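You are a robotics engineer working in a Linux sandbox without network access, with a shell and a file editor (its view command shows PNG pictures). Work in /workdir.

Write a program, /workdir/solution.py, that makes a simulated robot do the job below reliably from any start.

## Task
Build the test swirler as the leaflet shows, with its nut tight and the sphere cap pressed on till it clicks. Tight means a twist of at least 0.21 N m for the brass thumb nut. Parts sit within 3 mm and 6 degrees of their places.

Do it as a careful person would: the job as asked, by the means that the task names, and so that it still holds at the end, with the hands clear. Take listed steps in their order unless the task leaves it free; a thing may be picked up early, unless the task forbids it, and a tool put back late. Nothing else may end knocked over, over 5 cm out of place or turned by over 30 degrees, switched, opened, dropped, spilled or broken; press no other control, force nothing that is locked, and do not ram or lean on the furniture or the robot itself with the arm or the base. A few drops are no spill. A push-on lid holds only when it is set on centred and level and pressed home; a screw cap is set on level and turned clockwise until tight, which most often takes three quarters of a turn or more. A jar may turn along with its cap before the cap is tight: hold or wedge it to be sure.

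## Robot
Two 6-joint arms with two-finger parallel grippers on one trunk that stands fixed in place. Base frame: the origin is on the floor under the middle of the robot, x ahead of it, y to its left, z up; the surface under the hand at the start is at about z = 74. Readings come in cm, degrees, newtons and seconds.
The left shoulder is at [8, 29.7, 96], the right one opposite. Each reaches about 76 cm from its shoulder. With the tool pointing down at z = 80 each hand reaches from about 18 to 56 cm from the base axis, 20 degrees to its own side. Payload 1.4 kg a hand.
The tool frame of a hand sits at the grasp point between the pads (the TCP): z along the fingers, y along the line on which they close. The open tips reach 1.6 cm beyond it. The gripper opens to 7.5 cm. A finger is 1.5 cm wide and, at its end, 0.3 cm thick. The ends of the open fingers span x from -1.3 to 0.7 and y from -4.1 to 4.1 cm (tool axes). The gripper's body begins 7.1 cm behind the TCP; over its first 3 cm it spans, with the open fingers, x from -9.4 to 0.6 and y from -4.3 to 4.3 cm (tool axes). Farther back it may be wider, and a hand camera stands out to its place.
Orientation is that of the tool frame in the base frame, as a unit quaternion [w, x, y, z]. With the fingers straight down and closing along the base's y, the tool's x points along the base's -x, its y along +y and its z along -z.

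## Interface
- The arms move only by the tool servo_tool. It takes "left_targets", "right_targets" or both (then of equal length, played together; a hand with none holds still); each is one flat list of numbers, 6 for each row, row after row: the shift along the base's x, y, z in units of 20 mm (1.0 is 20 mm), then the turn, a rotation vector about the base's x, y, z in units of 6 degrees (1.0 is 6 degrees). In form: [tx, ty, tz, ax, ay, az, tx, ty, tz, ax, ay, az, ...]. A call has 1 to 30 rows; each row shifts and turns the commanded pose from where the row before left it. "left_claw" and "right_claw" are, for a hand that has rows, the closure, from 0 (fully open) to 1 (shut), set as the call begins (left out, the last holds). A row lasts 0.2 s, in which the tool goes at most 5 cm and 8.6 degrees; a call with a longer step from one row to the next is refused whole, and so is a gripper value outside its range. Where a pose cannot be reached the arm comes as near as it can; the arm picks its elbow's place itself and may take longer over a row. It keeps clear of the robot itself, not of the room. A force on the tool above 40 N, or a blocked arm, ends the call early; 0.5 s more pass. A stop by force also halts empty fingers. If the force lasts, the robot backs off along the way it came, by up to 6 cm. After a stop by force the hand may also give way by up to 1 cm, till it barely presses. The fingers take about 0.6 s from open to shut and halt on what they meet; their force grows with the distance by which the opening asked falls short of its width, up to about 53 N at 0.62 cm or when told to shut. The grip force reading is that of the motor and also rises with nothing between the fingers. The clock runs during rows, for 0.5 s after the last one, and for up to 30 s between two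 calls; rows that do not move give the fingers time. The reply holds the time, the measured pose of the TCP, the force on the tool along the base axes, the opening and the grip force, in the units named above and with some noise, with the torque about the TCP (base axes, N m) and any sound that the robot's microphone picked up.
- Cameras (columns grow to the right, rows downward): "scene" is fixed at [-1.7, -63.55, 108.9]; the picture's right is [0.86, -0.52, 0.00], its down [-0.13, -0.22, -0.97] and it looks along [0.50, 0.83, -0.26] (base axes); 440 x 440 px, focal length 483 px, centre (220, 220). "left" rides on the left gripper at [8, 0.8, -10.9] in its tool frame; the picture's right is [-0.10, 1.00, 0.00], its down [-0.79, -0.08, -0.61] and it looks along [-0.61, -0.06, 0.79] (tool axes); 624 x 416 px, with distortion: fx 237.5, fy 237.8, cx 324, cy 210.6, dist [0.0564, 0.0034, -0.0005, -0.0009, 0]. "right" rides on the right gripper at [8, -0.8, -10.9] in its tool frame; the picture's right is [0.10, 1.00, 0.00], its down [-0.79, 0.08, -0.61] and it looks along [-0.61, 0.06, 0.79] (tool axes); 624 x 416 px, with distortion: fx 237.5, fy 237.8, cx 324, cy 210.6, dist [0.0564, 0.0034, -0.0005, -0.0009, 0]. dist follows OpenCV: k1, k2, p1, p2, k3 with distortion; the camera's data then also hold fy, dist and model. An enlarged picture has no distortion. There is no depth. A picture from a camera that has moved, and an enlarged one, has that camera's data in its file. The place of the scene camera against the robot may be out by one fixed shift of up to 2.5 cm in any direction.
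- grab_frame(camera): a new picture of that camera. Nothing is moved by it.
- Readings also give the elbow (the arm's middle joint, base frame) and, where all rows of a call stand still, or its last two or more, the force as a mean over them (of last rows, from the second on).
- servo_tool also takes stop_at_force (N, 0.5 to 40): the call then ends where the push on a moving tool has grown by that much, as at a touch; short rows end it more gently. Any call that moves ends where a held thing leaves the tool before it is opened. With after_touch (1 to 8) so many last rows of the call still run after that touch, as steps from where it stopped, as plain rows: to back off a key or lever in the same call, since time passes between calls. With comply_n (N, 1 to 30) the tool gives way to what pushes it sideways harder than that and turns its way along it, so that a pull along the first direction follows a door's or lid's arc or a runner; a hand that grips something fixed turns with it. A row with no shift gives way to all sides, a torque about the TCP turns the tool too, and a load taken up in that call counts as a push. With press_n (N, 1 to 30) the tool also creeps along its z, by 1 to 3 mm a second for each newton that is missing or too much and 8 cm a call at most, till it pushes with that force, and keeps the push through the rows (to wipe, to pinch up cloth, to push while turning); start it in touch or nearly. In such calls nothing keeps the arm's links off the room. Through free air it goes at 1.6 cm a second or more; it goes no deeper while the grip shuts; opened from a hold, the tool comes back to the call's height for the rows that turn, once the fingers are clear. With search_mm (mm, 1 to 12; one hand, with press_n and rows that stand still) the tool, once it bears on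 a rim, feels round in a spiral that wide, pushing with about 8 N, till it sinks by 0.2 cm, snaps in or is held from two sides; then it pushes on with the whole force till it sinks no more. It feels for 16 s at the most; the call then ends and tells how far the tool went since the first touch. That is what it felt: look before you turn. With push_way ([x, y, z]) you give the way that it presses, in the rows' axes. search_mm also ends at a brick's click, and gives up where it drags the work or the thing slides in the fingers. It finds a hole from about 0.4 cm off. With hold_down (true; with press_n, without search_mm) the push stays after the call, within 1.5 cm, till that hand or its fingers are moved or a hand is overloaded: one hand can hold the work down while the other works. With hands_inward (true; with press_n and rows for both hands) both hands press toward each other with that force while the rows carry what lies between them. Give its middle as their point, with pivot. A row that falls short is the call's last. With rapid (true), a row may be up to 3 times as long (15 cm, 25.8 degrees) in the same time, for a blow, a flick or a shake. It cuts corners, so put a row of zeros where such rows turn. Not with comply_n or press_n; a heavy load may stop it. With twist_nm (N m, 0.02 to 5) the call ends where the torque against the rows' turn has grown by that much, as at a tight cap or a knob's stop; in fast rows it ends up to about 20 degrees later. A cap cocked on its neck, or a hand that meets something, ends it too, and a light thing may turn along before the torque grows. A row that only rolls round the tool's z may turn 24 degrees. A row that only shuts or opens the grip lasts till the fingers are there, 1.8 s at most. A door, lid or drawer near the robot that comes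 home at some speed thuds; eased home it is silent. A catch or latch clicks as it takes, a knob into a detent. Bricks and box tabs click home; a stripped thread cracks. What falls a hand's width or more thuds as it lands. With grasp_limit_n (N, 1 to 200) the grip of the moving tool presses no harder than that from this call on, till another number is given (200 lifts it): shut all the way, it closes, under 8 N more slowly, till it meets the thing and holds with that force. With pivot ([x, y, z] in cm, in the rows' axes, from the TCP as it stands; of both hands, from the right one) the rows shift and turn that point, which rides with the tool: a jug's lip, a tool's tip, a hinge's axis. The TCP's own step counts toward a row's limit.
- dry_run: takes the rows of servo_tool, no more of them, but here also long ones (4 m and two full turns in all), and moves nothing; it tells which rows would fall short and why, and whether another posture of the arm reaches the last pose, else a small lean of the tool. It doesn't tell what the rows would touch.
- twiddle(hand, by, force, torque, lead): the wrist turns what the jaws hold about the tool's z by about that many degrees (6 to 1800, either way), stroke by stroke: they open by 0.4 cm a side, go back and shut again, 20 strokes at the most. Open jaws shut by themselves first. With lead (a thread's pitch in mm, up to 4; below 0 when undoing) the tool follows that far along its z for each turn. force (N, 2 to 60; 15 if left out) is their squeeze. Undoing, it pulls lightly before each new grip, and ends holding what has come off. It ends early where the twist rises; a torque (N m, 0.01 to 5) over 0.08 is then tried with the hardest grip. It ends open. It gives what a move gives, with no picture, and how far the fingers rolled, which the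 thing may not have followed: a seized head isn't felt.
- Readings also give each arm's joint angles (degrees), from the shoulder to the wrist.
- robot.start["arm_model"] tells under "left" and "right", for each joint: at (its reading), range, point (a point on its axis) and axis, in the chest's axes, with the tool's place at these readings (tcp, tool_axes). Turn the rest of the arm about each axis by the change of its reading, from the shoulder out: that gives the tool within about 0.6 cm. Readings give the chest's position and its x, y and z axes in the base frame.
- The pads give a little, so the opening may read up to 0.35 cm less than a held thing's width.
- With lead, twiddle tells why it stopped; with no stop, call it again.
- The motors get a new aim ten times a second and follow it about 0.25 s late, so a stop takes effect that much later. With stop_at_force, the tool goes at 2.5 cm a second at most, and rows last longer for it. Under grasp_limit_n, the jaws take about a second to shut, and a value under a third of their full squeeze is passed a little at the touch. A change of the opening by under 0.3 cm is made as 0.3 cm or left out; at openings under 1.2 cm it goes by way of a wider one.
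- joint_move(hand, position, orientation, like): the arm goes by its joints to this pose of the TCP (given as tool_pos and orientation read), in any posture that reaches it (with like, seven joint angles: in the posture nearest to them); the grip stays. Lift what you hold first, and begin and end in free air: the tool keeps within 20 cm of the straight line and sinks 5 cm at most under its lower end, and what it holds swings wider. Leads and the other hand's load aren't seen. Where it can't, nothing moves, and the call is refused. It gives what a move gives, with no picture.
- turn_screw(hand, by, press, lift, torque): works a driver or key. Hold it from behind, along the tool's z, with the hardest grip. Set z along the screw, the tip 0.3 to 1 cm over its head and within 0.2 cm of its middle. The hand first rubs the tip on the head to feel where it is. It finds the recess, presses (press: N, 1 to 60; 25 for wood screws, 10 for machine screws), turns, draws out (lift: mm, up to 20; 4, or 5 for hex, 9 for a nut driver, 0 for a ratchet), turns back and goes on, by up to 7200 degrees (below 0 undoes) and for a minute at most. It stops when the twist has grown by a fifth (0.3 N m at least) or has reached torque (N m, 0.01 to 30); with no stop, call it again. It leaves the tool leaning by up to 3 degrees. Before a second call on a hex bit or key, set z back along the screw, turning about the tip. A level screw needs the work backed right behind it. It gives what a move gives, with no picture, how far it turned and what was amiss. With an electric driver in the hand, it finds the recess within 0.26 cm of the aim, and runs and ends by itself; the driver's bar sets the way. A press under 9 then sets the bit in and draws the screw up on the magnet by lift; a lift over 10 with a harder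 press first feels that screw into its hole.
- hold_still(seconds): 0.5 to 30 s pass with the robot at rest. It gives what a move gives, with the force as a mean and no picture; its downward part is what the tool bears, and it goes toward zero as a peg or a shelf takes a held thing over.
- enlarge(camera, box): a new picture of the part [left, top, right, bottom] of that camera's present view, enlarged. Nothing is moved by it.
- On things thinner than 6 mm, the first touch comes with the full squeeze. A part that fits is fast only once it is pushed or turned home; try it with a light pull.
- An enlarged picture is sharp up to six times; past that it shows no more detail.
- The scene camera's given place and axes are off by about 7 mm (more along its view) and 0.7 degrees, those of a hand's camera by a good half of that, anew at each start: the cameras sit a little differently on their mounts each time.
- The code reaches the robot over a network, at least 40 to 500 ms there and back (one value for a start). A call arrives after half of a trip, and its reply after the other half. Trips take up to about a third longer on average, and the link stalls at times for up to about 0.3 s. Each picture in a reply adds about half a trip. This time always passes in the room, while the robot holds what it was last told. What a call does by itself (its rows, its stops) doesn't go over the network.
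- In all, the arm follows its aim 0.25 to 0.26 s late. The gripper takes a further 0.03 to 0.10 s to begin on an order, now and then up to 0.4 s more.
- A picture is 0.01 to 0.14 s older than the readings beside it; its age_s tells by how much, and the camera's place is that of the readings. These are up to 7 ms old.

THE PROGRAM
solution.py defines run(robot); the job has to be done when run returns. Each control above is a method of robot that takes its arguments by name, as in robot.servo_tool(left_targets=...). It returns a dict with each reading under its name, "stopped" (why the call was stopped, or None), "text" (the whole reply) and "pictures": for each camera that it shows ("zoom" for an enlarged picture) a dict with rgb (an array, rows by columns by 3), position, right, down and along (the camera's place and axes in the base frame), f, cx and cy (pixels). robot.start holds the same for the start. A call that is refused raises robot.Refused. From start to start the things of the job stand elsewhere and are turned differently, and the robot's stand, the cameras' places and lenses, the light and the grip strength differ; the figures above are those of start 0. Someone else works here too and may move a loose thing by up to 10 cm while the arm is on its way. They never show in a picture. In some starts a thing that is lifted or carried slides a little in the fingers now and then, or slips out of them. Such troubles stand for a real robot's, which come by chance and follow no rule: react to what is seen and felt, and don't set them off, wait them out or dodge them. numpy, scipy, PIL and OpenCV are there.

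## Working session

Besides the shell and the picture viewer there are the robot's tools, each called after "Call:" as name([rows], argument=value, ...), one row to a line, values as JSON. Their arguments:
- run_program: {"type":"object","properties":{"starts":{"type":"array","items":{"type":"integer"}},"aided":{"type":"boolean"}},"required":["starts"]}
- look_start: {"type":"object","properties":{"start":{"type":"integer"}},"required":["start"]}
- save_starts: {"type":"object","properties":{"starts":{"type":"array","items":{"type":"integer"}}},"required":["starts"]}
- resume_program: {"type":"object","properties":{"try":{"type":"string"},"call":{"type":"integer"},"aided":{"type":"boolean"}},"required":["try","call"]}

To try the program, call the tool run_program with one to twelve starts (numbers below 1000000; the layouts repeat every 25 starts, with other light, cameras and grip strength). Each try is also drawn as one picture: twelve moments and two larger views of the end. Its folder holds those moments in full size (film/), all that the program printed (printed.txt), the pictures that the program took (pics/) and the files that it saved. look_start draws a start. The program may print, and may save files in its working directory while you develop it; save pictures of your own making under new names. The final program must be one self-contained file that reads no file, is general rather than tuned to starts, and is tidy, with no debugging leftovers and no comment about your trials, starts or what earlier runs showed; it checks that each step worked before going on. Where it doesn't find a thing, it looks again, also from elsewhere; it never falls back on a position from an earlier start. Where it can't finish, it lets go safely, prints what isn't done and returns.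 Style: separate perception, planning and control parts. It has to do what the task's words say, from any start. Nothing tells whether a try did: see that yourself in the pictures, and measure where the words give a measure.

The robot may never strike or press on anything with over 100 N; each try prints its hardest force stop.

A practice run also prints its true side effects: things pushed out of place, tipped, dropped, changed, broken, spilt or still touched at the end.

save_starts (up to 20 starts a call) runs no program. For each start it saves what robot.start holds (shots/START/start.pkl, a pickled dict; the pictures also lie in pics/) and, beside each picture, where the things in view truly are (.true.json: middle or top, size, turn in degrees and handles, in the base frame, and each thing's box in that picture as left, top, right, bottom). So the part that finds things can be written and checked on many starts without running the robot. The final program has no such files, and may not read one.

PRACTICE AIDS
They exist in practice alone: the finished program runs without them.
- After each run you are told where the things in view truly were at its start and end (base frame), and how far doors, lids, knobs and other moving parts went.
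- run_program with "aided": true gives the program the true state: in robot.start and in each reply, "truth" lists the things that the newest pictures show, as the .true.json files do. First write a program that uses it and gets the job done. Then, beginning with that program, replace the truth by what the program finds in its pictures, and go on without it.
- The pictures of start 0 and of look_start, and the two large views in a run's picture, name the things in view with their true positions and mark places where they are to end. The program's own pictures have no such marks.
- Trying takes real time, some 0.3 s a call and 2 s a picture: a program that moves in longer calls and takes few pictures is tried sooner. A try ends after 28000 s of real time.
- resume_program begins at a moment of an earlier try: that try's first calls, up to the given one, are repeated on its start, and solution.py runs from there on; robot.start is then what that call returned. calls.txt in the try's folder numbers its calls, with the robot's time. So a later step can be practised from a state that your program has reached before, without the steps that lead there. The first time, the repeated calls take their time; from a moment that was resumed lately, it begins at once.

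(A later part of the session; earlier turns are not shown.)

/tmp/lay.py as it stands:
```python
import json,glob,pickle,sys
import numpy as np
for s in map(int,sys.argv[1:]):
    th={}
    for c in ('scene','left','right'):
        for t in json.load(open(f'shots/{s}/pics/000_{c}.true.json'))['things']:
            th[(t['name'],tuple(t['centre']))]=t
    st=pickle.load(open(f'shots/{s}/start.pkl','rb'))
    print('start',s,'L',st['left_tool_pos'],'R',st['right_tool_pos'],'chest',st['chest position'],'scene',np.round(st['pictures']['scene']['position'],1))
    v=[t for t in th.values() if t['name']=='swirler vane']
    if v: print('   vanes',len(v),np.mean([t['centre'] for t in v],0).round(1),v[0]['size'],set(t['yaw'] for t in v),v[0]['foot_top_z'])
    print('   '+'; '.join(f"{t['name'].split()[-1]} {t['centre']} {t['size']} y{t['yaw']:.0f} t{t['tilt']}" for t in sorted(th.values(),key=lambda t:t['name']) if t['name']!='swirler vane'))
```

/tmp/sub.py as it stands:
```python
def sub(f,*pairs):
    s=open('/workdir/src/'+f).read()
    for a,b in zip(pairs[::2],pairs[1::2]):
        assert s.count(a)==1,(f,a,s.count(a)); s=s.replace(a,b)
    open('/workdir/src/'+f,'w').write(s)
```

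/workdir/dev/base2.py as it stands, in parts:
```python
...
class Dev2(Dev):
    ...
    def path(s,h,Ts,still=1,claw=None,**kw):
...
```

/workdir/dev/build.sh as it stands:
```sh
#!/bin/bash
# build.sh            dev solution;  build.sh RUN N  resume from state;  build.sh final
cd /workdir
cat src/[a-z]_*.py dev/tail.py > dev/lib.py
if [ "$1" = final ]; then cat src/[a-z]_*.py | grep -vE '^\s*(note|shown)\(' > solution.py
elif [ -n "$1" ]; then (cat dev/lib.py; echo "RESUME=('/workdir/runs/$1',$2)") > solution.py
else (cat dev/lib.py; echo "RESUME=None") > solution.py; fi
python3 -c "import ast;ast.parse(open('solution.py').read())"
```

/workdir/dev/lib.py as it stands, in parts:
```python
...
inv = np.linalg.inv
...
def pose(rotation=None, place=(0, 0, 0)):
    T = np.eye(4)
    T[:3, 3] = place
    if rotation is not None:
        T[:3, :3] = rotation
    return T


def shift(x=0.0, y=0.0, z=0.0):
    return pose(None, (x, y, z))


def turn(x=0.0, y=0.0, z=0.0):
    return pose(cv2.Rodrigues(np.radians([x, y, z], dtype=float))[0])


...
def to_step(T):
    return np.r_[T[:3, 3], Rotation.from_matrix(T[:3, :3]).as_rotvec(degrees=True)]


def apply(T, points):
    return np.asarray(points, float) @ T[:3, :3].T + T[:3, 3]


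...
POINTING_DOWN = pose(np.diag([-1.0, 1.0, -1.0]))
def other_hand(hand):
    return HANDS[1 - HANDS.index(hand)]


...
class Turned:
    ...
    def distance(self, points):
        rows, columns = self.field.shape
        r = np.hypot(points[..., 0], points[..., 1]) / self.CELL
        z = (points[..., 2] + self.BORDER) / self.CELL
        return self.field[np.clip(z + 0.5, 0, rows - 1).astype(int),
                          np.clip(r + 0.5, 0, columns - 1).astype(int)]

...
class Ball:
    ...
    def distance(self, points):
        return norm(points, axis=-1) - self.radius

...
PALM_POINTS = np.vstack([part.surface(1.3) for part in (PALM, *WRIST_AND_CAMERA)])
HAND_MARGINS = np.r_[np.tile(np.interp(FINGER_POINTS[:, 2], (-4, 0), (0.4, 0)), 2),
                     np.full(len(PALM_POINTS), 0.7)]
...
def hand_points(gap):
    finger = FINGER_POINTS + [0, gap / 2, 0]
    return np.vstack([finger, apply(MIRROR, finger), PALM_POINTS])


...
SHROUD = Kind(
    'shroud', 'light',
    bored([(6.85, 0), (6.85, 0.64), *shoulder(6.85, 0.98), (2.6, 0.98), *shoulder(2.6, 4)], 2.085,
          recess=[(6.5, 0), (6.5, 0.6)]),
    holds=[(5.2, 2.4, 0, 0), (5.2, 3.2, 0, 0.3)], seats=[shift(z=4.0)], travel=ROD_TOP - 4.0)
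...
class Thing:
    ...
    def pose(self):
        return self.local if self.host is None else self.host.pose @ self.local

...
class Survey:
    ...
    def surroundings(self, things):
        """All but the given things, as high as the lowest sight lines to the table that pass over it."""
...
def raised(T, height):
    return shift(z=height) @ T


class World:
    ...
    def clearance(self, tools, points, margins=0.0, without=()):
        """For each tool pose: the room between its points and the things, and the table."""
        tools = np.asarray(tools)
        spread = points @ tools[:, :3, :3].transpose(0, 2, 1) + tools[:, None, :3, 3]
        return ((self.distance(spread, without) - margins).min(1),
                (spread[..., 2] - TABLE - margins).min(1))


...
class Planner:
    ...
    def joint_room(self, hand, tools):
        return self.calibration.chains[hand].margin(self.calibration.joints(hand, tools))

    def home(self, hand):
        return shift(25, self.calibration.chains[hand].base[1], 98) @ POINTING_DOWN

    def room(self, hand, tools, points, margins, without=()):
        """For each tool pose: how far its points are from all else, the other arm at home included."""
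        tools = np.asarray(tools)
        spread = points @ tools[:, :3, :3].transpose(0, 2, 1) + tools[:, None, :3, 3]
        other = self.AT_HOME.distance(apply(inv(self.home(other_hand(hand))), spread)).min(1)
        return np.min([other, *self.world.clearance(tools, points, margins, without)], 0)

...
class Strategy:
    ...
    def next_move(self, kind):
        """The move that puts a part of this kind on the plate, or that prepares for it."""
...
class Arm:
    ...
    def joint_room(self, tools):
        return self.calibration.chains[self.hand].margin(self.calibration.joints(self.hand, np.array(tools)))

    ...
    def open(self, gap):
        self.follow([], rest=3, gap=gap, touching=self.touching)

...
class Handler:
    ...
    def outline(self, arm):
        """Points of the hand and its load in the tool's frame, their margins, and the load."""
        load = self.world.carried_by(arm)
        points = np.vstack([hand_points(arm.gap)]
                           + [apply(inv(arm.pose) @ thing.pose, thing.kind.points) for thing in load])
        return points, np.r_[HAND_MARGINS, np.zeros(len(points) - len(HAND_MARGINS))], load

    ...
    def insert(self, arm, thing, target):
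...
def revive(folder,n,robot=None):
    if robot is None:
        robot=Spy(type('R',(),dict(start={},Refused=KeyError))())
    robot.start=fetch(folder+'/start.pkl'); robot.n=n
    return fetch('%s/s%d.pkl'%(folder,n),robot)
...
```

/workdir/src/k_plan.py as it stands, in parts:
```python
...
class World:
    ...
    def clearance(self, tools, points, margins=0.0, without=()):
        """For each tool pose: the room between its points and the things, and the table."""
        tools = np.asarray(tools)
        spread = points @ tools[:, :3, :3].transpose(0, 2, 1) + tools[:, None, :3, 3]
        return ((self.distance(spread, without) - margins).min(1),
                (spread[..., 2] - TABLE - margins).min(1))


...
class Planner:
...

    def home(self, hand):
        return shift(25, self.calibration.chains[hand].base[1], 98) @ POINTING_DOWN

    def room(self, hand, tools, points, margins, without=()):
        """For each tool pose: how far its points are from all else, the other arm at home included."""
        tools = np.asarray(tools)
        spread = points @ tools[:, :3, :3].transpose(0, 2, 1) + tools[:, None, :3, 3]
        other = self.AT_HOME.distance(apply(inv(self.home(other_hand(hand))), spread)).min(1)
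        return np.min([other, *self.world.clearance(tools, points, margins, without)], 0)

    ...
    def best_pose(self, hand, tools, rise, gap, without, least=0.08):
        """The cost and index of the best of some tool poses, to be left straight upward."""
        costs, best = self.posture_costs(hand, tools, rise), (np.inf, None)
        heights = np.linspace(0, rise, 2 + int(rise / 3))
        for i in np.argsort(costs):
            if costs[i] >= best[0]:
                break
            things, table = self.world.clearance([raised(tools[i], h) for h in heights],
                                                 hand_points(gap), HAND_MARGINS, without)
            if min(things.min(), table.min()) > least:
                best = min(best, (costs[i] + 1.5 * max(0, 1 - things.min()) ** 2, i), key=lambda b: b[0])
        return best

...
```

View /workdir/runs/021_start8/film.png

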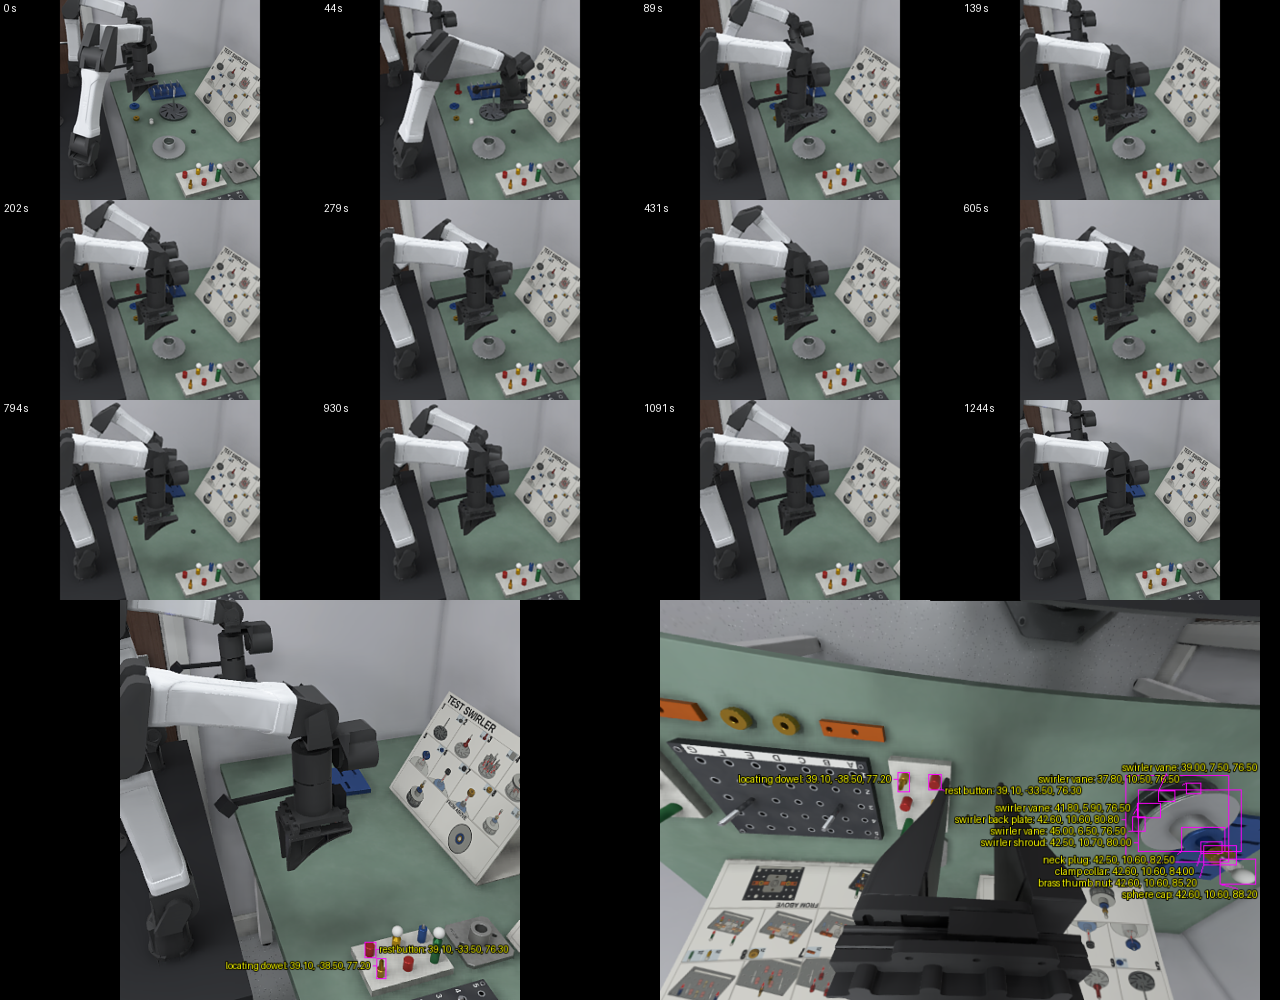

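```bash
cd /workdir/runs/021_start8; grep -vE 'twist|  fit|surprise' notes.txt | cut -c1-210 | head -150
```

```text
0 ## clock 0 cpu 1.06 hub put on
78 candidates rack [(0.57, [53.0, 26.0])]
81 candidates hub [(0.75, [38.0, 31.0])]
83 candidates shroud [(0.91, [39.0, -17.0]), (0.5, [60.0, -39.0]), (0.49, [46.0, -38.0]), (0.35, [73.0, 14.0]), (0.33, [73.0, -19.0]), (0.26, [70.0, -44.0])]
86 candidates neck plug [(0.94, [33.0, 17.0]), (0.43, [46.0, 22.0]), (0.42, [61.0, 20.0]), (0.4, [47.0, 32.0]), (0.22, [50.0, 21.0]), (0.22, [46.0, 27.0])]
89 candidates collar [(0.76, [53.0, -11.0]), (0.43, [54.0, -47.0]), (0.39, [37.0, -47.0]), (0.31, [44.0, 6.0]), (0.31, [50.0, 12.0]), (0.3, [46.0, 2.0])]
92 candidates nut [(0.9, [31.0, 6.0]), (0.65, [31.0, -62.0]), (0.65, [32.0, -56.0]), (0.54, [31.0, -58.0])]
95 candidates sphere cap [(0.85, [37.0, 0.0]), (0.5, [55.0, -36.0]), (0.48, [56.0, -43.0]), (0.47, [52.0, -34.0]), (0.47, [68.0, 15.0]), (0.46, [36.0, -35.0])]
97 ## clock 179.30 cpu 32.95 hub put on
97 == back plate [49.93 6.07 80.78] left cost 0.92 w 0.80 lean 15.00 15.00 to [43.00 10.00 74.00 0.00 0.00 0.00]
104 shut back plate 0.73 0.80 [0.02 0.02 0.04] [-0.01 0.04 0.04 -0.06 0.04 0.10]
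106 lifted [-0.72 0.40 0.64 0.98 2.15 0.05] [-0.9, -0.2, -15.7]
111 down [-0.08 0.03 -0.02 -0.26 -0.40 0.15] [-0.5, 0.1, -0.5]
113 ## clock 212.60 cpu 34.91 hub put on
113 == hub [38.37 31.00 76.70] left cost 1.41 w 2.00 lean 25.00 25.00 to back plate
121 shut hub 1.88 2.00 [0.01 0.09 0.10] [0.02 0.09 0.11 0.16 0.00 0.04]
122 lifted [-0.04 -0.03 2.93 0.05 0.13 -0.03] [-0.9, -0.4, -1.1]
130 mouth [-0.02 -0.04 -0.19 0.18 0.10 -0.17]
131 in [0.03 -0.06 0.23 -0.29 -0.28 -0.32] [1.0, 0.3, -0.3]
132 home [0.06 -0.10 0.04 -0.55 -0.30 -0.23] [0.3, -0.7, 1.4]
135 seated [0.01 -0.01 0.04 -0.15 -0.05 0.00]
135 ## clock 254.80 cpu 39.08 vane put on
135 == vane [46.12 30.29 76.44] left cost 0.31 w 0.50 lean 0.00 0.00 to back plate
142 shut vane 0.42 0.50 [-0.02 -0.08 -0.10] [-0.02 -0.06 -0.10 0.03 0.11 0.08]
143 lifted [-0.30 -0.04 2.94 -0.11 0.82 -0.00] [-1.2, -0.2, 0.4]
154 mouth [-0.08 0.04 -0.48 0.27 0.18 -0.05]
155 in [-0.04 -0.03 0.50 0.07 -0.23 -0.15] [0.5, -1.3, 2.0]
158 seated [0.04 -0.00 0.17 0.06 0.38 0.37]
158 ## clock 293.00 cpu 41.87 vane put on
158 == vane [49.93 30.05 76.44] left cost 0.36 w 0.50 lean 0.00 0.00 to back plate
166 shut vane 0.42 0.50 [0.05 -0.02 0.02] [0.06 -0.01 0.03 -0.14 0.15 0.14]
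167 lifted [-0.24 -0.04 2.79 0.03 0.48 -0.00] [-0.1, 0.3, -0.6]
173 mouth [0.02 -0.01 0.11 -0.16 -0.01 0.11]
174 in [-0.01 -0.00 0.45 -0.05 -0.02 0.11] [-1.0, 0.7, 1.2]
177 seated [0.03 0.01 0.14 0.01 0.20 0.23]
177 ## clock 327.40 cpu 45.01 vane put on
177 == vane [49.21 23.17 76.44] left cost 0.40 w 3.60 lean 0.00 0.00 to back plate
184 shut vane 3.50 3.60 [-0.02 -0.02 -0.10] [0.05 -0.06 -0.13 -0.15 -0.08 -0.07]
185 lifted [-0.20 0.02 2.86 0.05 0.68 -0.12] [0.3, 0.9, -0.7]
191 mouth [-0.03 0.01 -0.08 0.28 0.15 -0.17]
192 in [0.00 0.01 0.42 0.26 0.04 -0.17] [1.4, -0.1, 3.1]
195 seated [-0.01 -0.01 0.11 0.45 0.01 0.03]
195 ## clock 355.30 cpu 48.26 vane put on
195 == vane [53.67 29.38 76.44] left cost 0.56 w 0.50 lean 0.00 0.00 to back plate
203 shut vane 0.42 0.50 [0.08 -0.07 0.07] [0.00 -0.05 0.04 0.06 0.20 0.12]
204 lifted [-0.18 0.06 2.91 0.02 0.32 0.16] [0.7, -0.3, 0.2]
214 mouth [0.04 0.02 -0.20 -0.00 -0.07 0.06]
215 in [0.20 -0.06 0.47 -0.13 -0.63 0.07] [-0.3, -0.2, 3.7]
218 seated [0.03 -0.00 0.11 0.14 0.12 0.30]
218 ## clock 396.70 cpu 50.97 vane put on
218 == vane [45.41 23.67 76.44] left cost 0.66 w 3.60 lean 0.00 0.00 to back plate
225 shut vane 3.50 3.60 [0.02 -0.00 0.03] [0.07 0.01 0.02 0.35 -0.03 0.16]
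226 lifted [-0.30 0.11 2.88 0.05 0.68 0.11] [-0.8, -0.2, -0.5]
236 mouth [-0.01 -0.07 -0.28 0.04 -0.21 0.08]
237 in [0.22 -0.12 1.18 -0.15 -0.58 0.08] [-0.6, 0.8, 5.7]
247 mouth [-0.08 -0.00 -0.21 -0.03 0.16 0.01]
248 in [0.08 -0.10 0.25 -0.33 -0.01 0.01] [0.5, -0.5, 0.3]
251 seated [0.02 -0.01 0.08 0.10 0.13 0.02]
251 ## clock 449.60 cpu 55.53 vane put on
251 == vane [52.82 22.69 76.44] left cost 0.69 w 0.50 lean 0.00 0.00 to back plate
259 shut vane 0.42 0.50 [0.04 0.06 -0.09] [0.15 0.05 -0.08 -0.02 -0.06 0.02]
260 lifted [-0.31 0.14 2.72 0.24 1.12 -0.00] [0.6, -0.6, -1.2]
270 mouth [-0.01 0.01 -0.08 -0.02 0.36 0.05]
271 in [0.04 0.03 0.39 -0.16 -0.02 0.06] [-0.3, -0.4, 1.8]
274 seated [-0.02 0.00 0.12 -0.09 -0.17 0.37]
274 ## clock 488.60 cpu 58.12 vane put on
274 == vane [57.46 29.15 76.44] left cost 1.39 w 0.50 lean 0.00 0.00 to back plate
281 shut vane 0.42 0.50 [-0.04 -0.01 -0.09] [0.04 0.01 -0.15 -0.06 -0.16 0.12]
282 lifted [-0.38 0.07 2.68 0.16 1.21 -0.01] [0.3, -0.2, -0.5]
289 mouth [0.00 0.00 0.11 -0.19 0.17 -0.05]
290 in [0.09 -0.04 0.44 -0.28 -0.07 0.12] [-0.4, -0.3, 2.7]
293 seated [-0.03 -0.01 0.13 -0.04 -0.22 0.41]
293 ## clock 522.90 cpu 60.97 vane put on
293 == back plate [42.71 9.98 80.78] left cost 1.03 w 0.80 lean 0.00 0.00 to [42.71 9.98 74.00 -0.00 -0.00 -140.33]
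300 shut back plate 0.73 0.80 [0.02 -0.03 -0.13] [0.02 -0.02 -0.14 -0.22 -0.11 0.18]
302 lifted [0.05 0.21 0.93 0.60 0.36 -0.10] [-0.5, -0.4, -17.2]
308 down [0.02 -0.12 0.11 -0.58 -0.18 -0.60] [1.5, -2.8, -0.5]
310 ## clock 564.80 cpu 65.69 vane put on
310 == vane [56.64 22.58 76.44] left cost 1.16 w 0.50 lean 0.00 0.00 to back plate
318 shut vane 0.42 0.50 [-0.00 -0.09 0.02] [0.03 -0.10 -0.00 -0.11 -0.32 -0.05]
319 lifted [-0.07 -0.01 3.27 0.01 0.16 -0.00] [-1.2, 1.1, -0.8]
328 mouth [0.03 -0.01 -0.08 0.06 0.08 -0.07]
329 in [0.02 0.01 0.48 0.28 0.01 0.04] [1.4, -0.9, 2.4]
332 seated [0.03 0.00 0.12 0.01 0.13 0.35]
332 ## clock 602.10 cpu 68.54 vane put on
332 == vane [61.00 28.61 76.44] left cost 1.03 w 3.60 lean 25.00 25.00 to rack
339 shut vane 3.50 3.60 [-0.07 0.06 -0.37] [-0.03 0.09 -0.32 0.02 0.06 -0.09]
340 lifted [-0.30 -0.01 2.95 0.05 0.69 -0.00] [-0.2, -1.9, -0.1]
349 mouth [0.02 0.01 0.25 0.15 0.24 -0.15]
350 in [0.05 -0.02 0.26 -0.21 -0.07 -0.20] [-0.1, -0.4, 0.7]
353 seated [0.09 0.07 -0.14 -1.28 0.12 -0.14]
353 ## clock 634.30 cpu 70.71 vane put on
353 == vane [52.67 22.68 76.44] left cost 0.75 w 0.50 lean 0.00 0.00 to back plate
360 shut vane 0.42 0.50 [-0.06 -0.05 -0.00] [0.08 -0.03 -0.12 0.20 -0.38 -0.10]
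361 lifted [-0.36 0.13 2.78 0.39 0.95 -0.09] [-0.6, -0.1, -0.4]
369 mouth [0.04 0.01 -0.18 0.13 -0.04 0.25]
370 in [0.01 -0.09 0.32 -0.08 -0.13 0.24] [-1.5, -0.1, 0.8]
373 seated [-0.03 0.01 0.10 -0.09 -0.14 0.69]
373 ## clock 668.70 cpu 73.62 shroud put on
373 == shroud [38.75 -16.87 76.00] left cost 1.48 w 5.20 lean 25.00 25.00 to back plate
374 !! TROUBLE no free way for the left arm
374 ## clock 671.40 cpu 75.68 shroud put on
374 == shroud [38.75 -16.87 76.00] left cost 1.48 w 5.20 lean 25.00 25.00 to back plate
375 !! TROUBLE no free way for the left arm
375 ## clock 674.70 cpu 77.53 shroud put on
375 == shroud [38.75 -16.87 76.00] left cost 1.48 w 5.20 lean 25.00 25.00 to back plate
384 shut shroud 5.15 5.20 [-0.06 -0.07 -0.21] [-0.00 -0.06 -0.30 -0.01 -0.15 0.06]
385 lifted [-0.56 0.84 1.54 2.40 1.72 0.04] [-0.2, -0.6, -2.9]
386 !! TROUBLE no free way for the left arm
387 ## clock 703.00 cpu 83.17 shroud put on
391 down [0.17 -0.16 0.46 -0.63 -0.61 0.05] [-1.4, 1.6, 1.4]
393 ## clock 713.80 cpu 84.24 shroud put on
393 == shroud [36.00 -12.00 76.00] left cost 1.30 w 5.20 lean 15.00 15.00 to back plate
400 shut shroud 5.12 5.20 [0.01 0.06 -0.12] [0.03 0.05 -0.10 0.20 -0.13 -0.02]
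401 lifted [-0.41 0.54 1.93 1.43 1.03 -0.03] [0.6, 0.2, -2.7]
412 mouth [-0.07 0.02 0.06 0.12 0.03 -0.28]
413 in [-0.00 -0.03 0.35 -0.11 -0.25 -0.18] [0.3, 1.2, -2.3]
414 home [-0.03 -0.05 0.15 -0.15 -0.36 -0.17] [-0.5, 0.7, -2.0]
417 seated [0.00 0.12 0.03 -0.08 -0.04 -0.00]
417 ## clock 759.80 cpu 90.48 neck plug put on
417 == neck plug [32.74 17.12 75.15] left cost 0.53 w 2.20 lean 0.00 0.00 to back plate
424 shut neck plug 2.04 2.20 [0.04 0.05 0.01] [0.05 0.02 -0.03 -0.13 -0.27 -0.06]
425 lifted [-0.21 0.09 3.03 0.06 0.47 -0.00] [-0.6, 0.6, -1.3]
433 mouth [-0.03 -0.02 -0.17 0.04 0.13 -0.01]
434 in [0.07 -0.02 0.36 -0.16 -0.41 0.16] [-0.5, -0.6, 0.5]
435 home [0.15 -0.12 -0.02 -0.16 -0.41 0.16] [-0.5, -0.4, 0.5]
438 seated [-0.01 -0.04 0.01 -0.18 -0.08 -0.00]
438 ## clock 797.30 cpu 94.68 collar put on
438 == collar [52.81 -10.72 74.40] right cost 0.81 w 2.20 lean 0.00 0.00 to [30.00 -7.00 74.00 0.00 0.00 0.00]
446 shut collar 2.07 2.20 [-0.06 -0.07 -0.03] [-0.08 -0.08 -0.07 -0.17 0.35 -0.07]
447 lifted [-0.28 -0.18 2.70 -0.44 0.81 -0.24] [0.2, 0.8, -0.3]
451 down [-0.01 -0.03 -0.08 0.21 -0.23 -0.15] [-0.5, 0.4, 2.7]
453 ## clock 833.00 cpu 97.10 collar put on
453 == collar [30.00 -7.00 74.40] left cost 0.56 w 2.20 lean 0.00 0.00 to back plate
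461 shut collar 2.04 2.20 [0.01 0.07 -0.13] [-0.03 0.09 -0.13 -0.10 0.26 -0.09]
462 lifted [-0.12 0.25 2.76 0.90 0.40 0.19] [0.0, -0.1, -0.1]
469 mouth [-0.03 -0.03 0.22 0.00 0.06 0.20]
470 in [-0.01 -0.09 0.24 -0.14 -0.23 0.21] [0.3, 0.0, 0.4]
471 home [0.05 -0.14 -0.01 -0.18 -0.12 0.20] [-0.7, -0.5, 1.4]
474 seated [0.02 -0.01 0.09 -0.55 0.31 0.00]
474 ## clock 874.70 cpu 100.60 nut put on
474 == nut [30.92 6.42 74.75] left cost 0.31 w 2.95 lean 0.00 0.00 to back plate
481 shut nut 2.88 2.95 [0.01 0.03 -0.08] [0.01 0.04 -0.13 0.37 0.17 -0.25]
482 lifted [-0.18 0.22 2.96 0.55 0.47 -0.10] [-0.1, -0.2, -0.6]
491 mouth [0.01 0.04 -0.12 -0.18 0.18 -0.21]
492 in [0.00 -0.06 1.51 -1.01 -0.22 -0.21] [1.9, 0.4, 7.0]
498 mouth [-0.02 0.03 -0.06 0.12 -0.28 0.03]
499 in [0.11 0.02 0.01 0.20 -0.36 -0.29] [-0.1, -0.9, -1.0]
500 home [0.16 0.01 0.03 0.26 -0.61 -0.29] [1.4, -0.8, 2.8]
503 seated [-0.04 0.10 0.14 -0.02 0.06 -0.00]
```

```bash
cd /workdir/runs/021_start8; grep -vE '  fit|surprise' notes.txt | cut -c1-150 | awk '$1>=503' | awk '/twist/{printf "%s:%s ",$3,$4; next} {print}'; grep -E 'surprise' notes.txt | awk '{printf "%d ",$3}'; echo; grep '  fit' notes.txt | awk '{for(i=3;i<=NF;i++) if($i ~ /^[01]\.[0-9][0-9]$/){printf "%s:%s ",$(i-1),$i;break}}'; du -sh .; ls -la --time-style=full-iso start.pkl log.pkl
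```

```text
503 seated [-0.04 0.10 0.14 -0.02 0.06 -0.00]
503 ## clock 927.20 cpu 105.54 nut tightened
510 shut nut 2.83 2.95 [-0.01 0.04 0.02] [0.02 0.04 -0.01 0.02 -0.13 0.40]
48:0.05 96:0.05 144:0.03 192:0.05 236:0.02 284:0.08 332:0.02 380:0.03 428:0.04 472:0.02 520:0.03 568:0.02 616:0.03 664:0.02 708:0.03 756:0.05 804:0.04 852:0.02 900:0.04 944:-0.03 992:0.02 1040:0.05 1088:0.07 1136:0.04 1180:0.06 1228:0.01 1276:0.01 1324:0.03 1372:0.03 1416:0.04 1464:0.05 1512:0.03 1560:0.05 1608:0.03 1652:0.06 1700:0.03 1748:0.03 1796:0.05 1844:0.05 1888:0.00 1936:0.06 1984:0.06 2032:0.01 2080:0.02 2124:0.06 2172:0.04 2220:0.13 2268:0.19 2280:0.27 2292:0.31 2304:0.36 2316:0.36 615 seated [-0.01 0.08 0.11 -0.07 -0.23 -0.00] 2316 [0.01 0.02 0.06 0.13 0.20 0.26 0.30 0.33]
615 ## clock 1189.40 cpu 108.91 sphere cap put on
615 == sphere cap [36.99 1.41 74.97] left cost 2.21 w 2.00 lean 22.40 65.00 to back plate
622 shut sphere cap 1.82 2.00 [-0.01 0.10 -0.02] [0.07 0.05 -0.09 0.21 -0.01 -0.19]
623 lifted [-0.05 0.19 2.96 0.36 0.15 -0.21] [0.3, -1.0, -0.5]
630 mouth [0.05 -0.01 -0.05 -0.26 -0.03 0.14]
631 in [0.17 -0.08 0.29 -0.12 -0.68 -0.18] [-0.8, -1.1, 1.8]
634 HEARD snap
634 pressed 12 snap [-4.1, 2.1, 10.4]
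638 seated [0.03 -0.02 -0.00 -0.01 -0.10 -0.00]
639 ## end 1244.10 cpu 120.90
4 2 1 0 0 2 1 24 16 8 3 3 5 10 33 2 14 16 1 
fingers:0.89 fingers:0.89 fingers:0.93 fingers:0.89 plate:0.34 plate:0.76 plate:0.74 plate:0.70 plate:0.71 plate:0.77 plate:0.78 plate:0.81 plate:0.80 plate:0.79 plate:0.81 plate:0.80 plate:0.82 plate:0.81 plate:0.83 plate:0.81 rack:0.73 hub:0.79 shroud:0.75 plug:0.84 collar:0.88 nut:0.83 cap:0.67 plate:0.76 plate:0.75 hub:0.87 hub:0.79 plate:0.84 hub:0.75 plate:0.88 hub:0.87 rack:0.66 vane:0.67 plate:0.78 vane:0.73 plate:0.80 vane:0.75 rack:0.67 vane:0.67 plate:0.73 vane:0.69 plate:0.77 vane:0.81 rack:0.66 vane:0.60 plate:0.72 vane:0.62 plate:0.75 vane:0.65 rack:0.64 vane:0.66 plate:0.73 vane:0.65 plate:0.77 vane:0.60 rack:0.65 vane:0.60 plate:0.71 vane:0.63 plate:0.69 vane:0.62 plate:0.78 vane:0.67 rack:0.67 vane:0.67 plate:0.70 vane:0.65 plate:0.67 vane:0.76 rack:0.60 vane:0.71 plate:0.71 vane:0.68 plate:0.70 vane:0.77 plate:0.67 plate:0.68 rack:0.61 vane:0.67 plate:0.69 vane:0.67 plate:0.70 vane:0.76 rack:0.65 vane:0.66 rack:0.74 vane:0.63 rack:0.76 vane:0.76 rack:0.66 vane:0.69 plate:0.70 vane:0.65 plate:0.69 vane:0.81 shroud:0.82 shroud:0.82 shroud:0.82 shroud:0.80 shroud:0.82 plate:0.66 shroud:0.81 plate:0.74 shroud:0.80 plug:0.74 plug:0.69 plate:0.61 plug:0.73 plate:0.67 plug:0.78 collar:0.81 collar:0.70 collar:0.76 collar:0.58 plate:0.62 collar:0.64 plate:0.66 collar:0.67 nut:0.72 nut:0.72 plate:0.61 nut:0.73 plate:0.58 nut:0.72 plate:0.67 nut:0.74 plate:0.63 plate:0.70 nut:0.78 cap:0.79 cap:0.68 plate:0.71 cap:0.73 plate:0.69 cap:0.73 169M	.
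-rw-r--r-- 1 agent agent 1239993 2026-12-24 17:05:29.441180723 +0000 log.pkl
-rw-r--r-- 1 agent agent 2143196 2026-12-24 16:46:58.067577623 +0000 start.pkl
```

```bash
cd /workdir/dev; python3 - <<'EOF'
from lib import *
j=revive('/workdir/runs/021_start8',373)
P=j.handler.planner; a=j.arms['left']
m=j.strategy.next_move(SHROUD); t=m.transfer
goal=raised(t.thing.pose@t.grip.pose,3.5)
pts,mg,load=j.handler.outline(a); pts=hand_points(6.6)
print(to_step(goal), P.joint_room('left',goal), P.room('left',[a.pose,goal],pts,mg), j.world.clearance([goal],pts,mg), P.AT_HOME.distance(apply(inv(P.home('right')),apply(goal,pts))).min())
print(j.arms['right'].pose)
print(apply(P.home('right'),P.AT_HOME.corners))
h=j.world.surroundings.heights
cv2.imwrite('/tmp/a.png',cv2.resize(cv2.applyColorMap((h*7).astype(np.uint8),cv2.COLORMAP_JET)[::-1,::-1],None,fx=3,fy=3,interpolation=0))
EOF
```

```text
[ 38.53 -16.51  81.61  78.72 136.34 -17.45] 13.311490187122438 [0.82 0.27] (array([1.99]), array([5.84])) 0.26737190353060214
[[ -1.     0.     0.    24.9 ]
 [  0.     1.     0.01 -29.74]
 [ -0.     0.01  -1.    98.21]
 [  0.     0.     0.     1.  ]]
[[ 38.   -39.01 138.  ]
 [ 38.   -39.01  95.  ]
 [ 38.   -21.01 138.  ]
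 [ 38.   -21.01  95.  ]
 [ -5.   -39.01 138.  ]
 [ -5.   -39.01  95.  ]
 [ -5.   -21.01 138.  ]
 [ -5.   -21.01  95.  ]]
```

View /tmp/a.png

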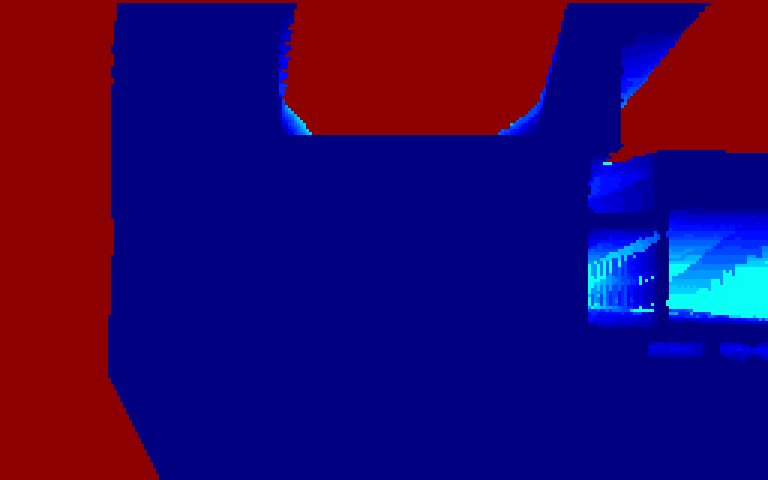

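```bash
cd /workdir; python3 /tmp/lay.py 0 1 2 3 4 5 6 7 8 9 10 11 | cut -c1-900 | sed -E 's/ \[[0-9.]+, [0-9.]+, [0-9.]+\] y/ y/g; s/ t0\.0//g' ; python3 - <<'EOF'
import pickle
st=pickle.load(open('shots/8/start.pkl','rb'))
m=st['arm_model']['right']; print(m['at'],m['range'],m['point'])
EOF
```

```text
start 0 L [29.69, 25.86, 96.0] R [27.18, -2.3, 95.89] chest [-0.01, 0.01, 95.97] scene [ -1.7 -63.6 108.9]
   vanes 9 [44.6 36.1 76.5] [3.6, 0.5, 4.2] {-112.0} [74.4, 78.6]
   nut [31.2, 6.3, 74.7] y-164 t0; collar [49.4, -26.6, 74.4] y89 t0; plug [34.0, -13.4, 75.1] y98 t0; cap [37.8, -0.4, 75.0] y42 t87; plate [44.6, 13.3, 80.8] y-177 t0; hub [61.7, 17.5, 76.7] y96 t0; shroud [49.9, -5.6, 76.0] y76 t0
start 1 L [30.34, 44.63, 95.88] R [31.6, -34.87, 95.34] chest [-0.01, 0.01, 96.0] scene [ -4.9 -44.1 155.1]
   vanes 9 [51.5 47.1 76.5] [3.6, 0.5, 4.2] {-75.0} [74.4, 78.6]
   nut [62.5, 20.5, 74.7] y170 t0; collar [37.6, 11.0, 74.4] y160 t0; plug [31.0, 2.3, 75.1] y79 t0; cap [38.8, 1.0, 75.0] y38 t87; plate [49.8, 22.4, 80.8] y-99 t0; hub [31.1, 14.7, 76.7] y67 t0; shroud [55.1, 1.0, 76.0] y-138 t0
start 2 L [33.56, 39.65, 95.99] R [27.23, -2.08, 95.92] chest [-0.01, 0.01, 96.03] scene [ 15.4  -5.4 170.6]
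   vanes 9 [38.5 35.8 76.5] [3.6, 0.5, 4.2] {-108.0} [74.4, 78.6]
   nut [31.1, -7.2, 74.7] y-8 t0; collar [28.5, 1.7, 74.4] y149 t0; plug [30.2, 11.0, 75.1] y114 t0; cap [39.7, -17.3, 75.0] y171 t87; plate [45.4, 12.8, 80.8] y-75 t0; hub [60.9, 34.1, 76.7] y101 t0; shroud [54.5, -10.1, 76.0] y24 t0
start 3 L [28.7, 27.08, 95.99] R [27.12, -2.54, 95.96] chest [0.0, -0.01, 96.01] scene [   6.1 -124.4  166.5]
   vanes 9 [48.2 35.1 76.5] [3.6, 0.5, 4.2] {-117.0} [74.4, 78.6]
   nut [35.9, -20.7, 74.7] y-1 t0; collar [62.1, -2.6, 74.4] y129 t0; plug [34.4, 10.8, 75.1] y79 t0; cap [35.6, -5.0, 75.0] y-29 t87; plate [56.0, 13.5, 80.8] y110 t0; hub [32.4, 23.7, 76.7] y-63 t0; shroud [47.8, -7.7, 76.0] y-178 t0
start 4 L [31.84, 28.07, 96.01] R [27.25, -2.88, 95.93] chest [-0.02, -0.0, 95.99] scene [ 20.  -58.6 142.8]
   vanes 9 [53.2 35.1 76.5] [3.6, 0.5, 4.2] {-108.0} [74.4, 78.6]
   nut [35.8, 21.4, 74.7] y154 t0; collar [28.7, 16.5, 74.4] y-171 t0; plug [33.8, 3.6, 75.1] y-165 t0; cap [35.2, -25.0, 75.0] y97 t87; plate [51.2, 10.0, 80.8] y-155 t0; hub [34.4, 39.3, 76.7] y6 t0; shroud [49.4, -16.1, 76.0] y52 t0
start 5 L [31.72, 23.41, 95.99] R [27.22, -0.97, 95.95] chest [-0.0, -0.01, 96.01] scene [ 43.7 -55.6 139.9]
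   vanes 9 [50.5 31.6 76.5] [3.6, 0.5, 4.2] {-91.0} [74.4, 78.6]
   nut [44.7, -15.8, 74.7] y92 t0; collar [46.0, 2.0, 74.4] y-101 t0; plug [37.8, -7.8, 75.1] y139 t0; cap [41.5, 2.5, 75.0] y-123 t87; plate [58.6, 9.3, 80.8] y-174 t0; hub [39.5, 12.3, 76.7] y-174 t0; shroud [59.1, -8.5, 76.0] y-78 t0
start 6 L [27.7, 18.71, 101.19] R [27.18, -2.84, 98.36] chest [0.02, -0.03, 95.99] scene [ 33.2 -53.1 145.3]
   vanes 9 [51.6 32.2 76.5] [3.6, 0.5, 4.2] {-91.0} [74.4, 78.6]
   nut [32.6, -20.0, 74.7] y100 t0; collar [38.2, 12.9, 74.4] y92 t0; plug [43.1, -19.7, 75.1] y-134 t0; cap [57.0, -19.6, 75.0] y47 t87; plate [53.9, 12.3, 80.8] y152 t0; hub [36.5, 37.3, 76.7] y-69 t0; shroud [48.0, -7.2, 76.0] y-92 t0
start 7 L [32.79, 21.78, 95.93] R [26.57, -6.34, 95.97] chest [0.0, 0.01, 96.0] scene [ 29.5 -52.5 149.1]
   vanes 9 [44.4 24.5 76.5] [3.6, 0.5, 4.2] {-97.0} [74.4, 78.6]
   nut [40.5, -24.0, 74.7] y31 t0; collar [36.8, -2.3, 74.4] y139 t0; plug [70.3, 23.8, 75.1] y-174 t0; cap [46.4, -25.2, 75.0] y-175 t87; plate [48.4, 5.0, 80.8] y-78 t0; hub [64.9, 36.5, 76.7] y45 t0; shroud [48.3, -12.9, 76.0] y6 t0
start 8 L [31.02, 24.23, 95.94] R [27.13, -2.42, 96.01] chest [-0.01, -0.01, 95.99] scene [  9.3 -91.2 150.6]
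   vanes 9 [52.1 27.5 76.5] [3.6, 0.5, 4.2] {-95.0} [74.4, 78.6]
   nut [31.1, 7.1, 74.7] y-154 t0; collar [53.3, -9.5, 74.4] y34 t0; plug [32.6, 17.8, 75.1] y135 t0; cap [37.2, 2.4, 75.0] y76 t87; plate [49.9, 7.2, 80.8] y87 t0; hub [37.9, 31.3, 76.7] y37 t0; shroud [39.3, -15.8, 76.0] y36 t0
start 9 L [30.24, 25.25, 95.98] R [27.06, -3.89, 99.99] chest [0.01, -0.01, 96.01] scene [ 14.3 -81.2 169.5]
   vanes 9 [54.9 28.4 76.5] [3.6, 0.5, 4.2] {-104.0} [74.4, 78.6]
   nut [47.8, -11.1, 74.7] y-103 t0; collar [41.4, -8.0, 74.4] y-151 t0; plug [37.9, 8.6, 75.1] y-127 t0; cap [39.4, -20.1, 75.0] y-55 t87; plate [62.5, 8.6, 80.8] y-2 t0; hub [50.2, 12.2, 76.7] y122 t0; shroud [54.5, -22.9, 76.0] y-97 t0
start 10 L [27.49, 28.47, 95.96] R [27.2, -1.17, 95.89] chest [-0.01, 0.0, 96.01] scene [ 25.5   5.2 176. ]
   vanes 9 [53.7 31.3 76.5] [3.6, 0.5, 4.2] {-88.0} [74.4, 78.6]
   nut [41.3, 5.1, 74.7] y64 t0; collar [34.5, -3.5, 74.4] y68 t0; plug [34.5, 13.5, 75.1] y5 t0; cap [45.8, 12.0, 75.0] y100 t87; plate [60.7, 12.6, 80.8] y-9 t0; hub [38.7, 26.2, 76.7] y-31 t0; shroud [52.7, -5.9, 76.0] y3 t0
start 11 L [28.67, 27.19, 98.52] R [27.06, 2.84, 95.8] chest [0.0, 0.01, 95.99] scene [ 32.6  35.4 169. ]
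   vanes 9 [46.4 31.8 76.5] [3.6, 0.5, 4.2] {-89.0} [74.4, 78.6]
   nut [30.8, 19.6, 74.7] y-147 t0; collar [28.9, -3.1, 74.4] y71 t0; plug [31.0, 3.0, 75.1] y-15 t0; cap [41.4, 14.8, 75.0] y-175 t87; plate [53.2, 13.6, 80.8] y-100 t0; hub [31.6, 39.3, 76.7] y-33 t0; shroud [47.6, -7.3, 76.0] y-127 t0
[47.09, 22.97, 0.0, 81.48, 75.4, 89.74, 47.06] [[-148.0, 173.0], [-88.0, 118.0], [0.0, 0.0], [2.0, 175.0], [-88.0, 88.0], [2.0, 178.0], [-118.0, 118.0]] [[6.0, -30.0, -4.09], [7.36, -28.53, 0.0], [7.36, -28.53, 0.0], [14.37, -20.99, 24.31], [31.54, -2.51, 24.0], [34.25, 0.39, 16.61], [31.55, -2.48, 13.07]]
```

```bash
cd /workdir; cat > /tmp/e.py <<'EOF'
import sys; sys.path.insert(0,'/tmp')
from sub import sub
sub('k_plan.py',
"""    def home(self, hand):
        return shift(25, self.calibration.chains[hand].base[1], 98) @ POINTING_DOWN
""","""    def home(self, hand):
        \"\"\"Where an arm waits; the right one, which does less of the work, swings well aside.\"\"\"
        swing = turn(z=-30 if hand == 'right' else 0)
        return shift(*self.calibration.chains[hand].base) @ swing @ shift(19, 0, 98) @ POINTING_DOWN

    def room_to_other_arm(self, hand, tools, points):
        back = inv(self.home(other_hand(hand))) @ np.asarray(tools)
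        return self.AT_HOME.distance(points @ back[:, :3, :3].transpose(0, 2, 1) + back[:, None, :3, 3]).min(1)
""",
"""        tools = np.asarray(tools)
        spread = points @ tools[:, :3, :3].transpose(0, 2, 1) + tools[:, None, :3, 3]
        other = self.AT_HOME.distance(apply(inv(self.home(other_hand(hand))), spread)).min(1)
        return np.min([other, *self.world.clearance(tools, points, margins, without)], 0)
""","""        return np.min([self.room_to_other_arm(hand, tools, points),
                       *self.world.clearance(tools, points, margins, without)], 0)
""",
"""            things, table = self.world.clearance([raised(tools[i], h) for h in heights],
                                                 hand_points(gap), HAND_MARGINS, without)
            if min(things.min(), table.min()) > least:
""","""            way = [raised(tools[i], h) for h in heights]
            things, table = self.world.clearance(way, hand_points(gap), HAND_MARGINS, without)
            if (min(things.min(), table.min()) > least
                    and self.room_to_other_arm(hand, way, PALM_POINTS).min() > self.ROOM):
""")
EOF
python3 /tmp/e.py; dev/build.sh; cat > dev/brief.sh <<'EOF'
#!/bin/bash
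# one line per move
for d in "$@"; do echo "=== $d"; python3 - $d <<'PY'
import sys,re
out=[];tw=[]
for l in open(sys.argv[1]+'/notes.txt'):
    p=l.split()
    if len(p)<2 or not p[0].isdigit(): out.append('\n'+l.rstrip()); continue
    v=lambda i=0:[float(x) for x in re.findall(r'\[([^\]]*)\]',l)[i].replace(',',' ').split()]
    if p[1]=='==':
        m=re.match(r'\d+ == (.*?) \[(\S+) (\S+) \S+\] (\w)\w+ cost (\S+) w (\S+) lean (\S+) (\S+) to (.*)',l)
        to=m[9] if m[9][0]!='[' else '(%.0f,%.0f,%.0f)'%tuple(v(1)[i] for i in (0,1,5))
        out.append('\n%s %s(%.0f,%.0f)%s c%.1f w%.1f l%.0f/%.0f >%s'%(p[0],m[1].split()[-1],float(m[2]),float(m[3]),m[4],float(m[5]),float(m[6]),float(m[7]),float(m[8]),to.split()[-1]))
    elif p[1]=='in': out.append(' in%.1f'%v()[2])
    elif p[1]=='home': out.append(' h%.1f'%v()[2])
    elif p[1]=='seated': out.append(' s'+('None' if p[2]=='None' else '(%.2f %.2f %.2f %.0f)'%(*v()[:3],max(map(abs,v()[3:]))))+(' turned %s gain %.2f'%(p[8],max(v(1))) if len(p)>9 else ''))
    elif p[1] in('!!','STOP','HEARD','pressed','*'): out.append(' {'+l.strip()[:110]+'}')
    elif p[1]=='##' and p[2]=='end': out.append('\n'+l.strip())
    elif p[1]=='fit' and p[2]=='held':
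        s=v()
        if max(map(abs,s[:3]))>.25 or abs(s[4])>3.5: out.append(' slid(%.2f %.2f %.0f)'%(s[0],s[2],s[4]))
print(''.join(out))
PY
done
EOF
chmod +x dev/brief.sh; dev/brief.sh runs/021_start8
```

```text
=== runs/021_start8

97 plate(50,6)l c0.9 w0.8 l15/15 >(43,10,0)
113 hub(38,31)l c1.4 w2.0 l25/25 >plate in0.2 h0.0 s(0.01 -0.01 0.04 0)
135 vane(46,30)l c0.3 w0.5 l0/0 >plate in0.5 s(0.04 -0.00 0.17 0)
158 vane(50,30)l c0.4 w0.5 l0/0 >plate in0.5 s(0.03 0.01 0.14 0)
177 vane(49,23)l c0.4 w3.6 l0/0 >plate in0.4 s(-0.01 -0.01 0.11 0)
195 vane(54,29)l c0.6 w0.5 l0/0 >plate in0.5 s(0.03 -0.00 0.11 0)
218 vane(45,24)l c0.7 w3.6 l0/0 >plate in1.2 in0.2 s(0.02 -0.01 0.08 0)
251 vane(53,23)l c0.7 w0.5 l0/0 >plate in0.4 s(-0.02 0.00 0.12 0)
274 vane(57,29)l c1.4 w0.5 l0/0 >plate in0.4 s(-0.03 -0.01 0.13 0)
293 plate(43,10)l c1.0 w0.8 l0/0 >(43,10,-140)
310 vane(57,23)l c1.2 w0.5 l0/0 >plate slid(0.26 0.05 -0) in0.5 s(0.03 0.00 0.12 0)
332 vane(61,29)l c1.0 w3.6 l25/25 >rack slid(-0.04 0.46 -6) in0.3 s(0.09 0.07 -0.14 1)
353 vane(53,23)l c0.8 w0.5 l0/0 >plate in0.3 s(-0.03 0.01 0.10 1)
373 shroud(39,-17)l c1.5 w5.2 l25/25 >plate {374 !! TROUBLE no free way for the left arm}
374 shroud(39,-17)l c1.5 w5.2 l25/25 >plate {375 !! TROUBLE no free way for the left arm}
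375 shroud(39,-17)l c1.5 w5.2 l25/25 >plate {386 !! TROUBLE no free way for the left arm}
393 shroud(36,-12)l c1.3 w5.2 l15/15 >plate in0.3 h0.1 s(0.00 0.12 0.03 0)
417 plug(33,17)l c0.5 w2.2 l0/0 >plate in0.4 h-0.0 s(-0.01 -0.04 0.01 0)
438 collar(53,-11)r c0.8 w2.2 l0/0 >(30,-7,0)
453 collar(30,-7)l c0.6 w2.2 l0/0 >plate in0.2 h-0.0 s(0.02 -0.01 0.09 1)
474 nut(31,6)l c0.3 w3.0 l0/0 >plate in1.5 in0.0 h0.0 s(-0.04 0.10 0.14 0) s(-0.01 0.08 0.11 0) turned 2316 gain 0.33
615 cap(37,1)l c2.2 w2.0 l22/65 >plate in0.3 {634 HEARD snap} {634 pressed 12 snap [-4.1, 2.1, 10.4]} s(0.03 -0.02 -0.00 0)
639 ## end 1244.10 cpu 120.90
```

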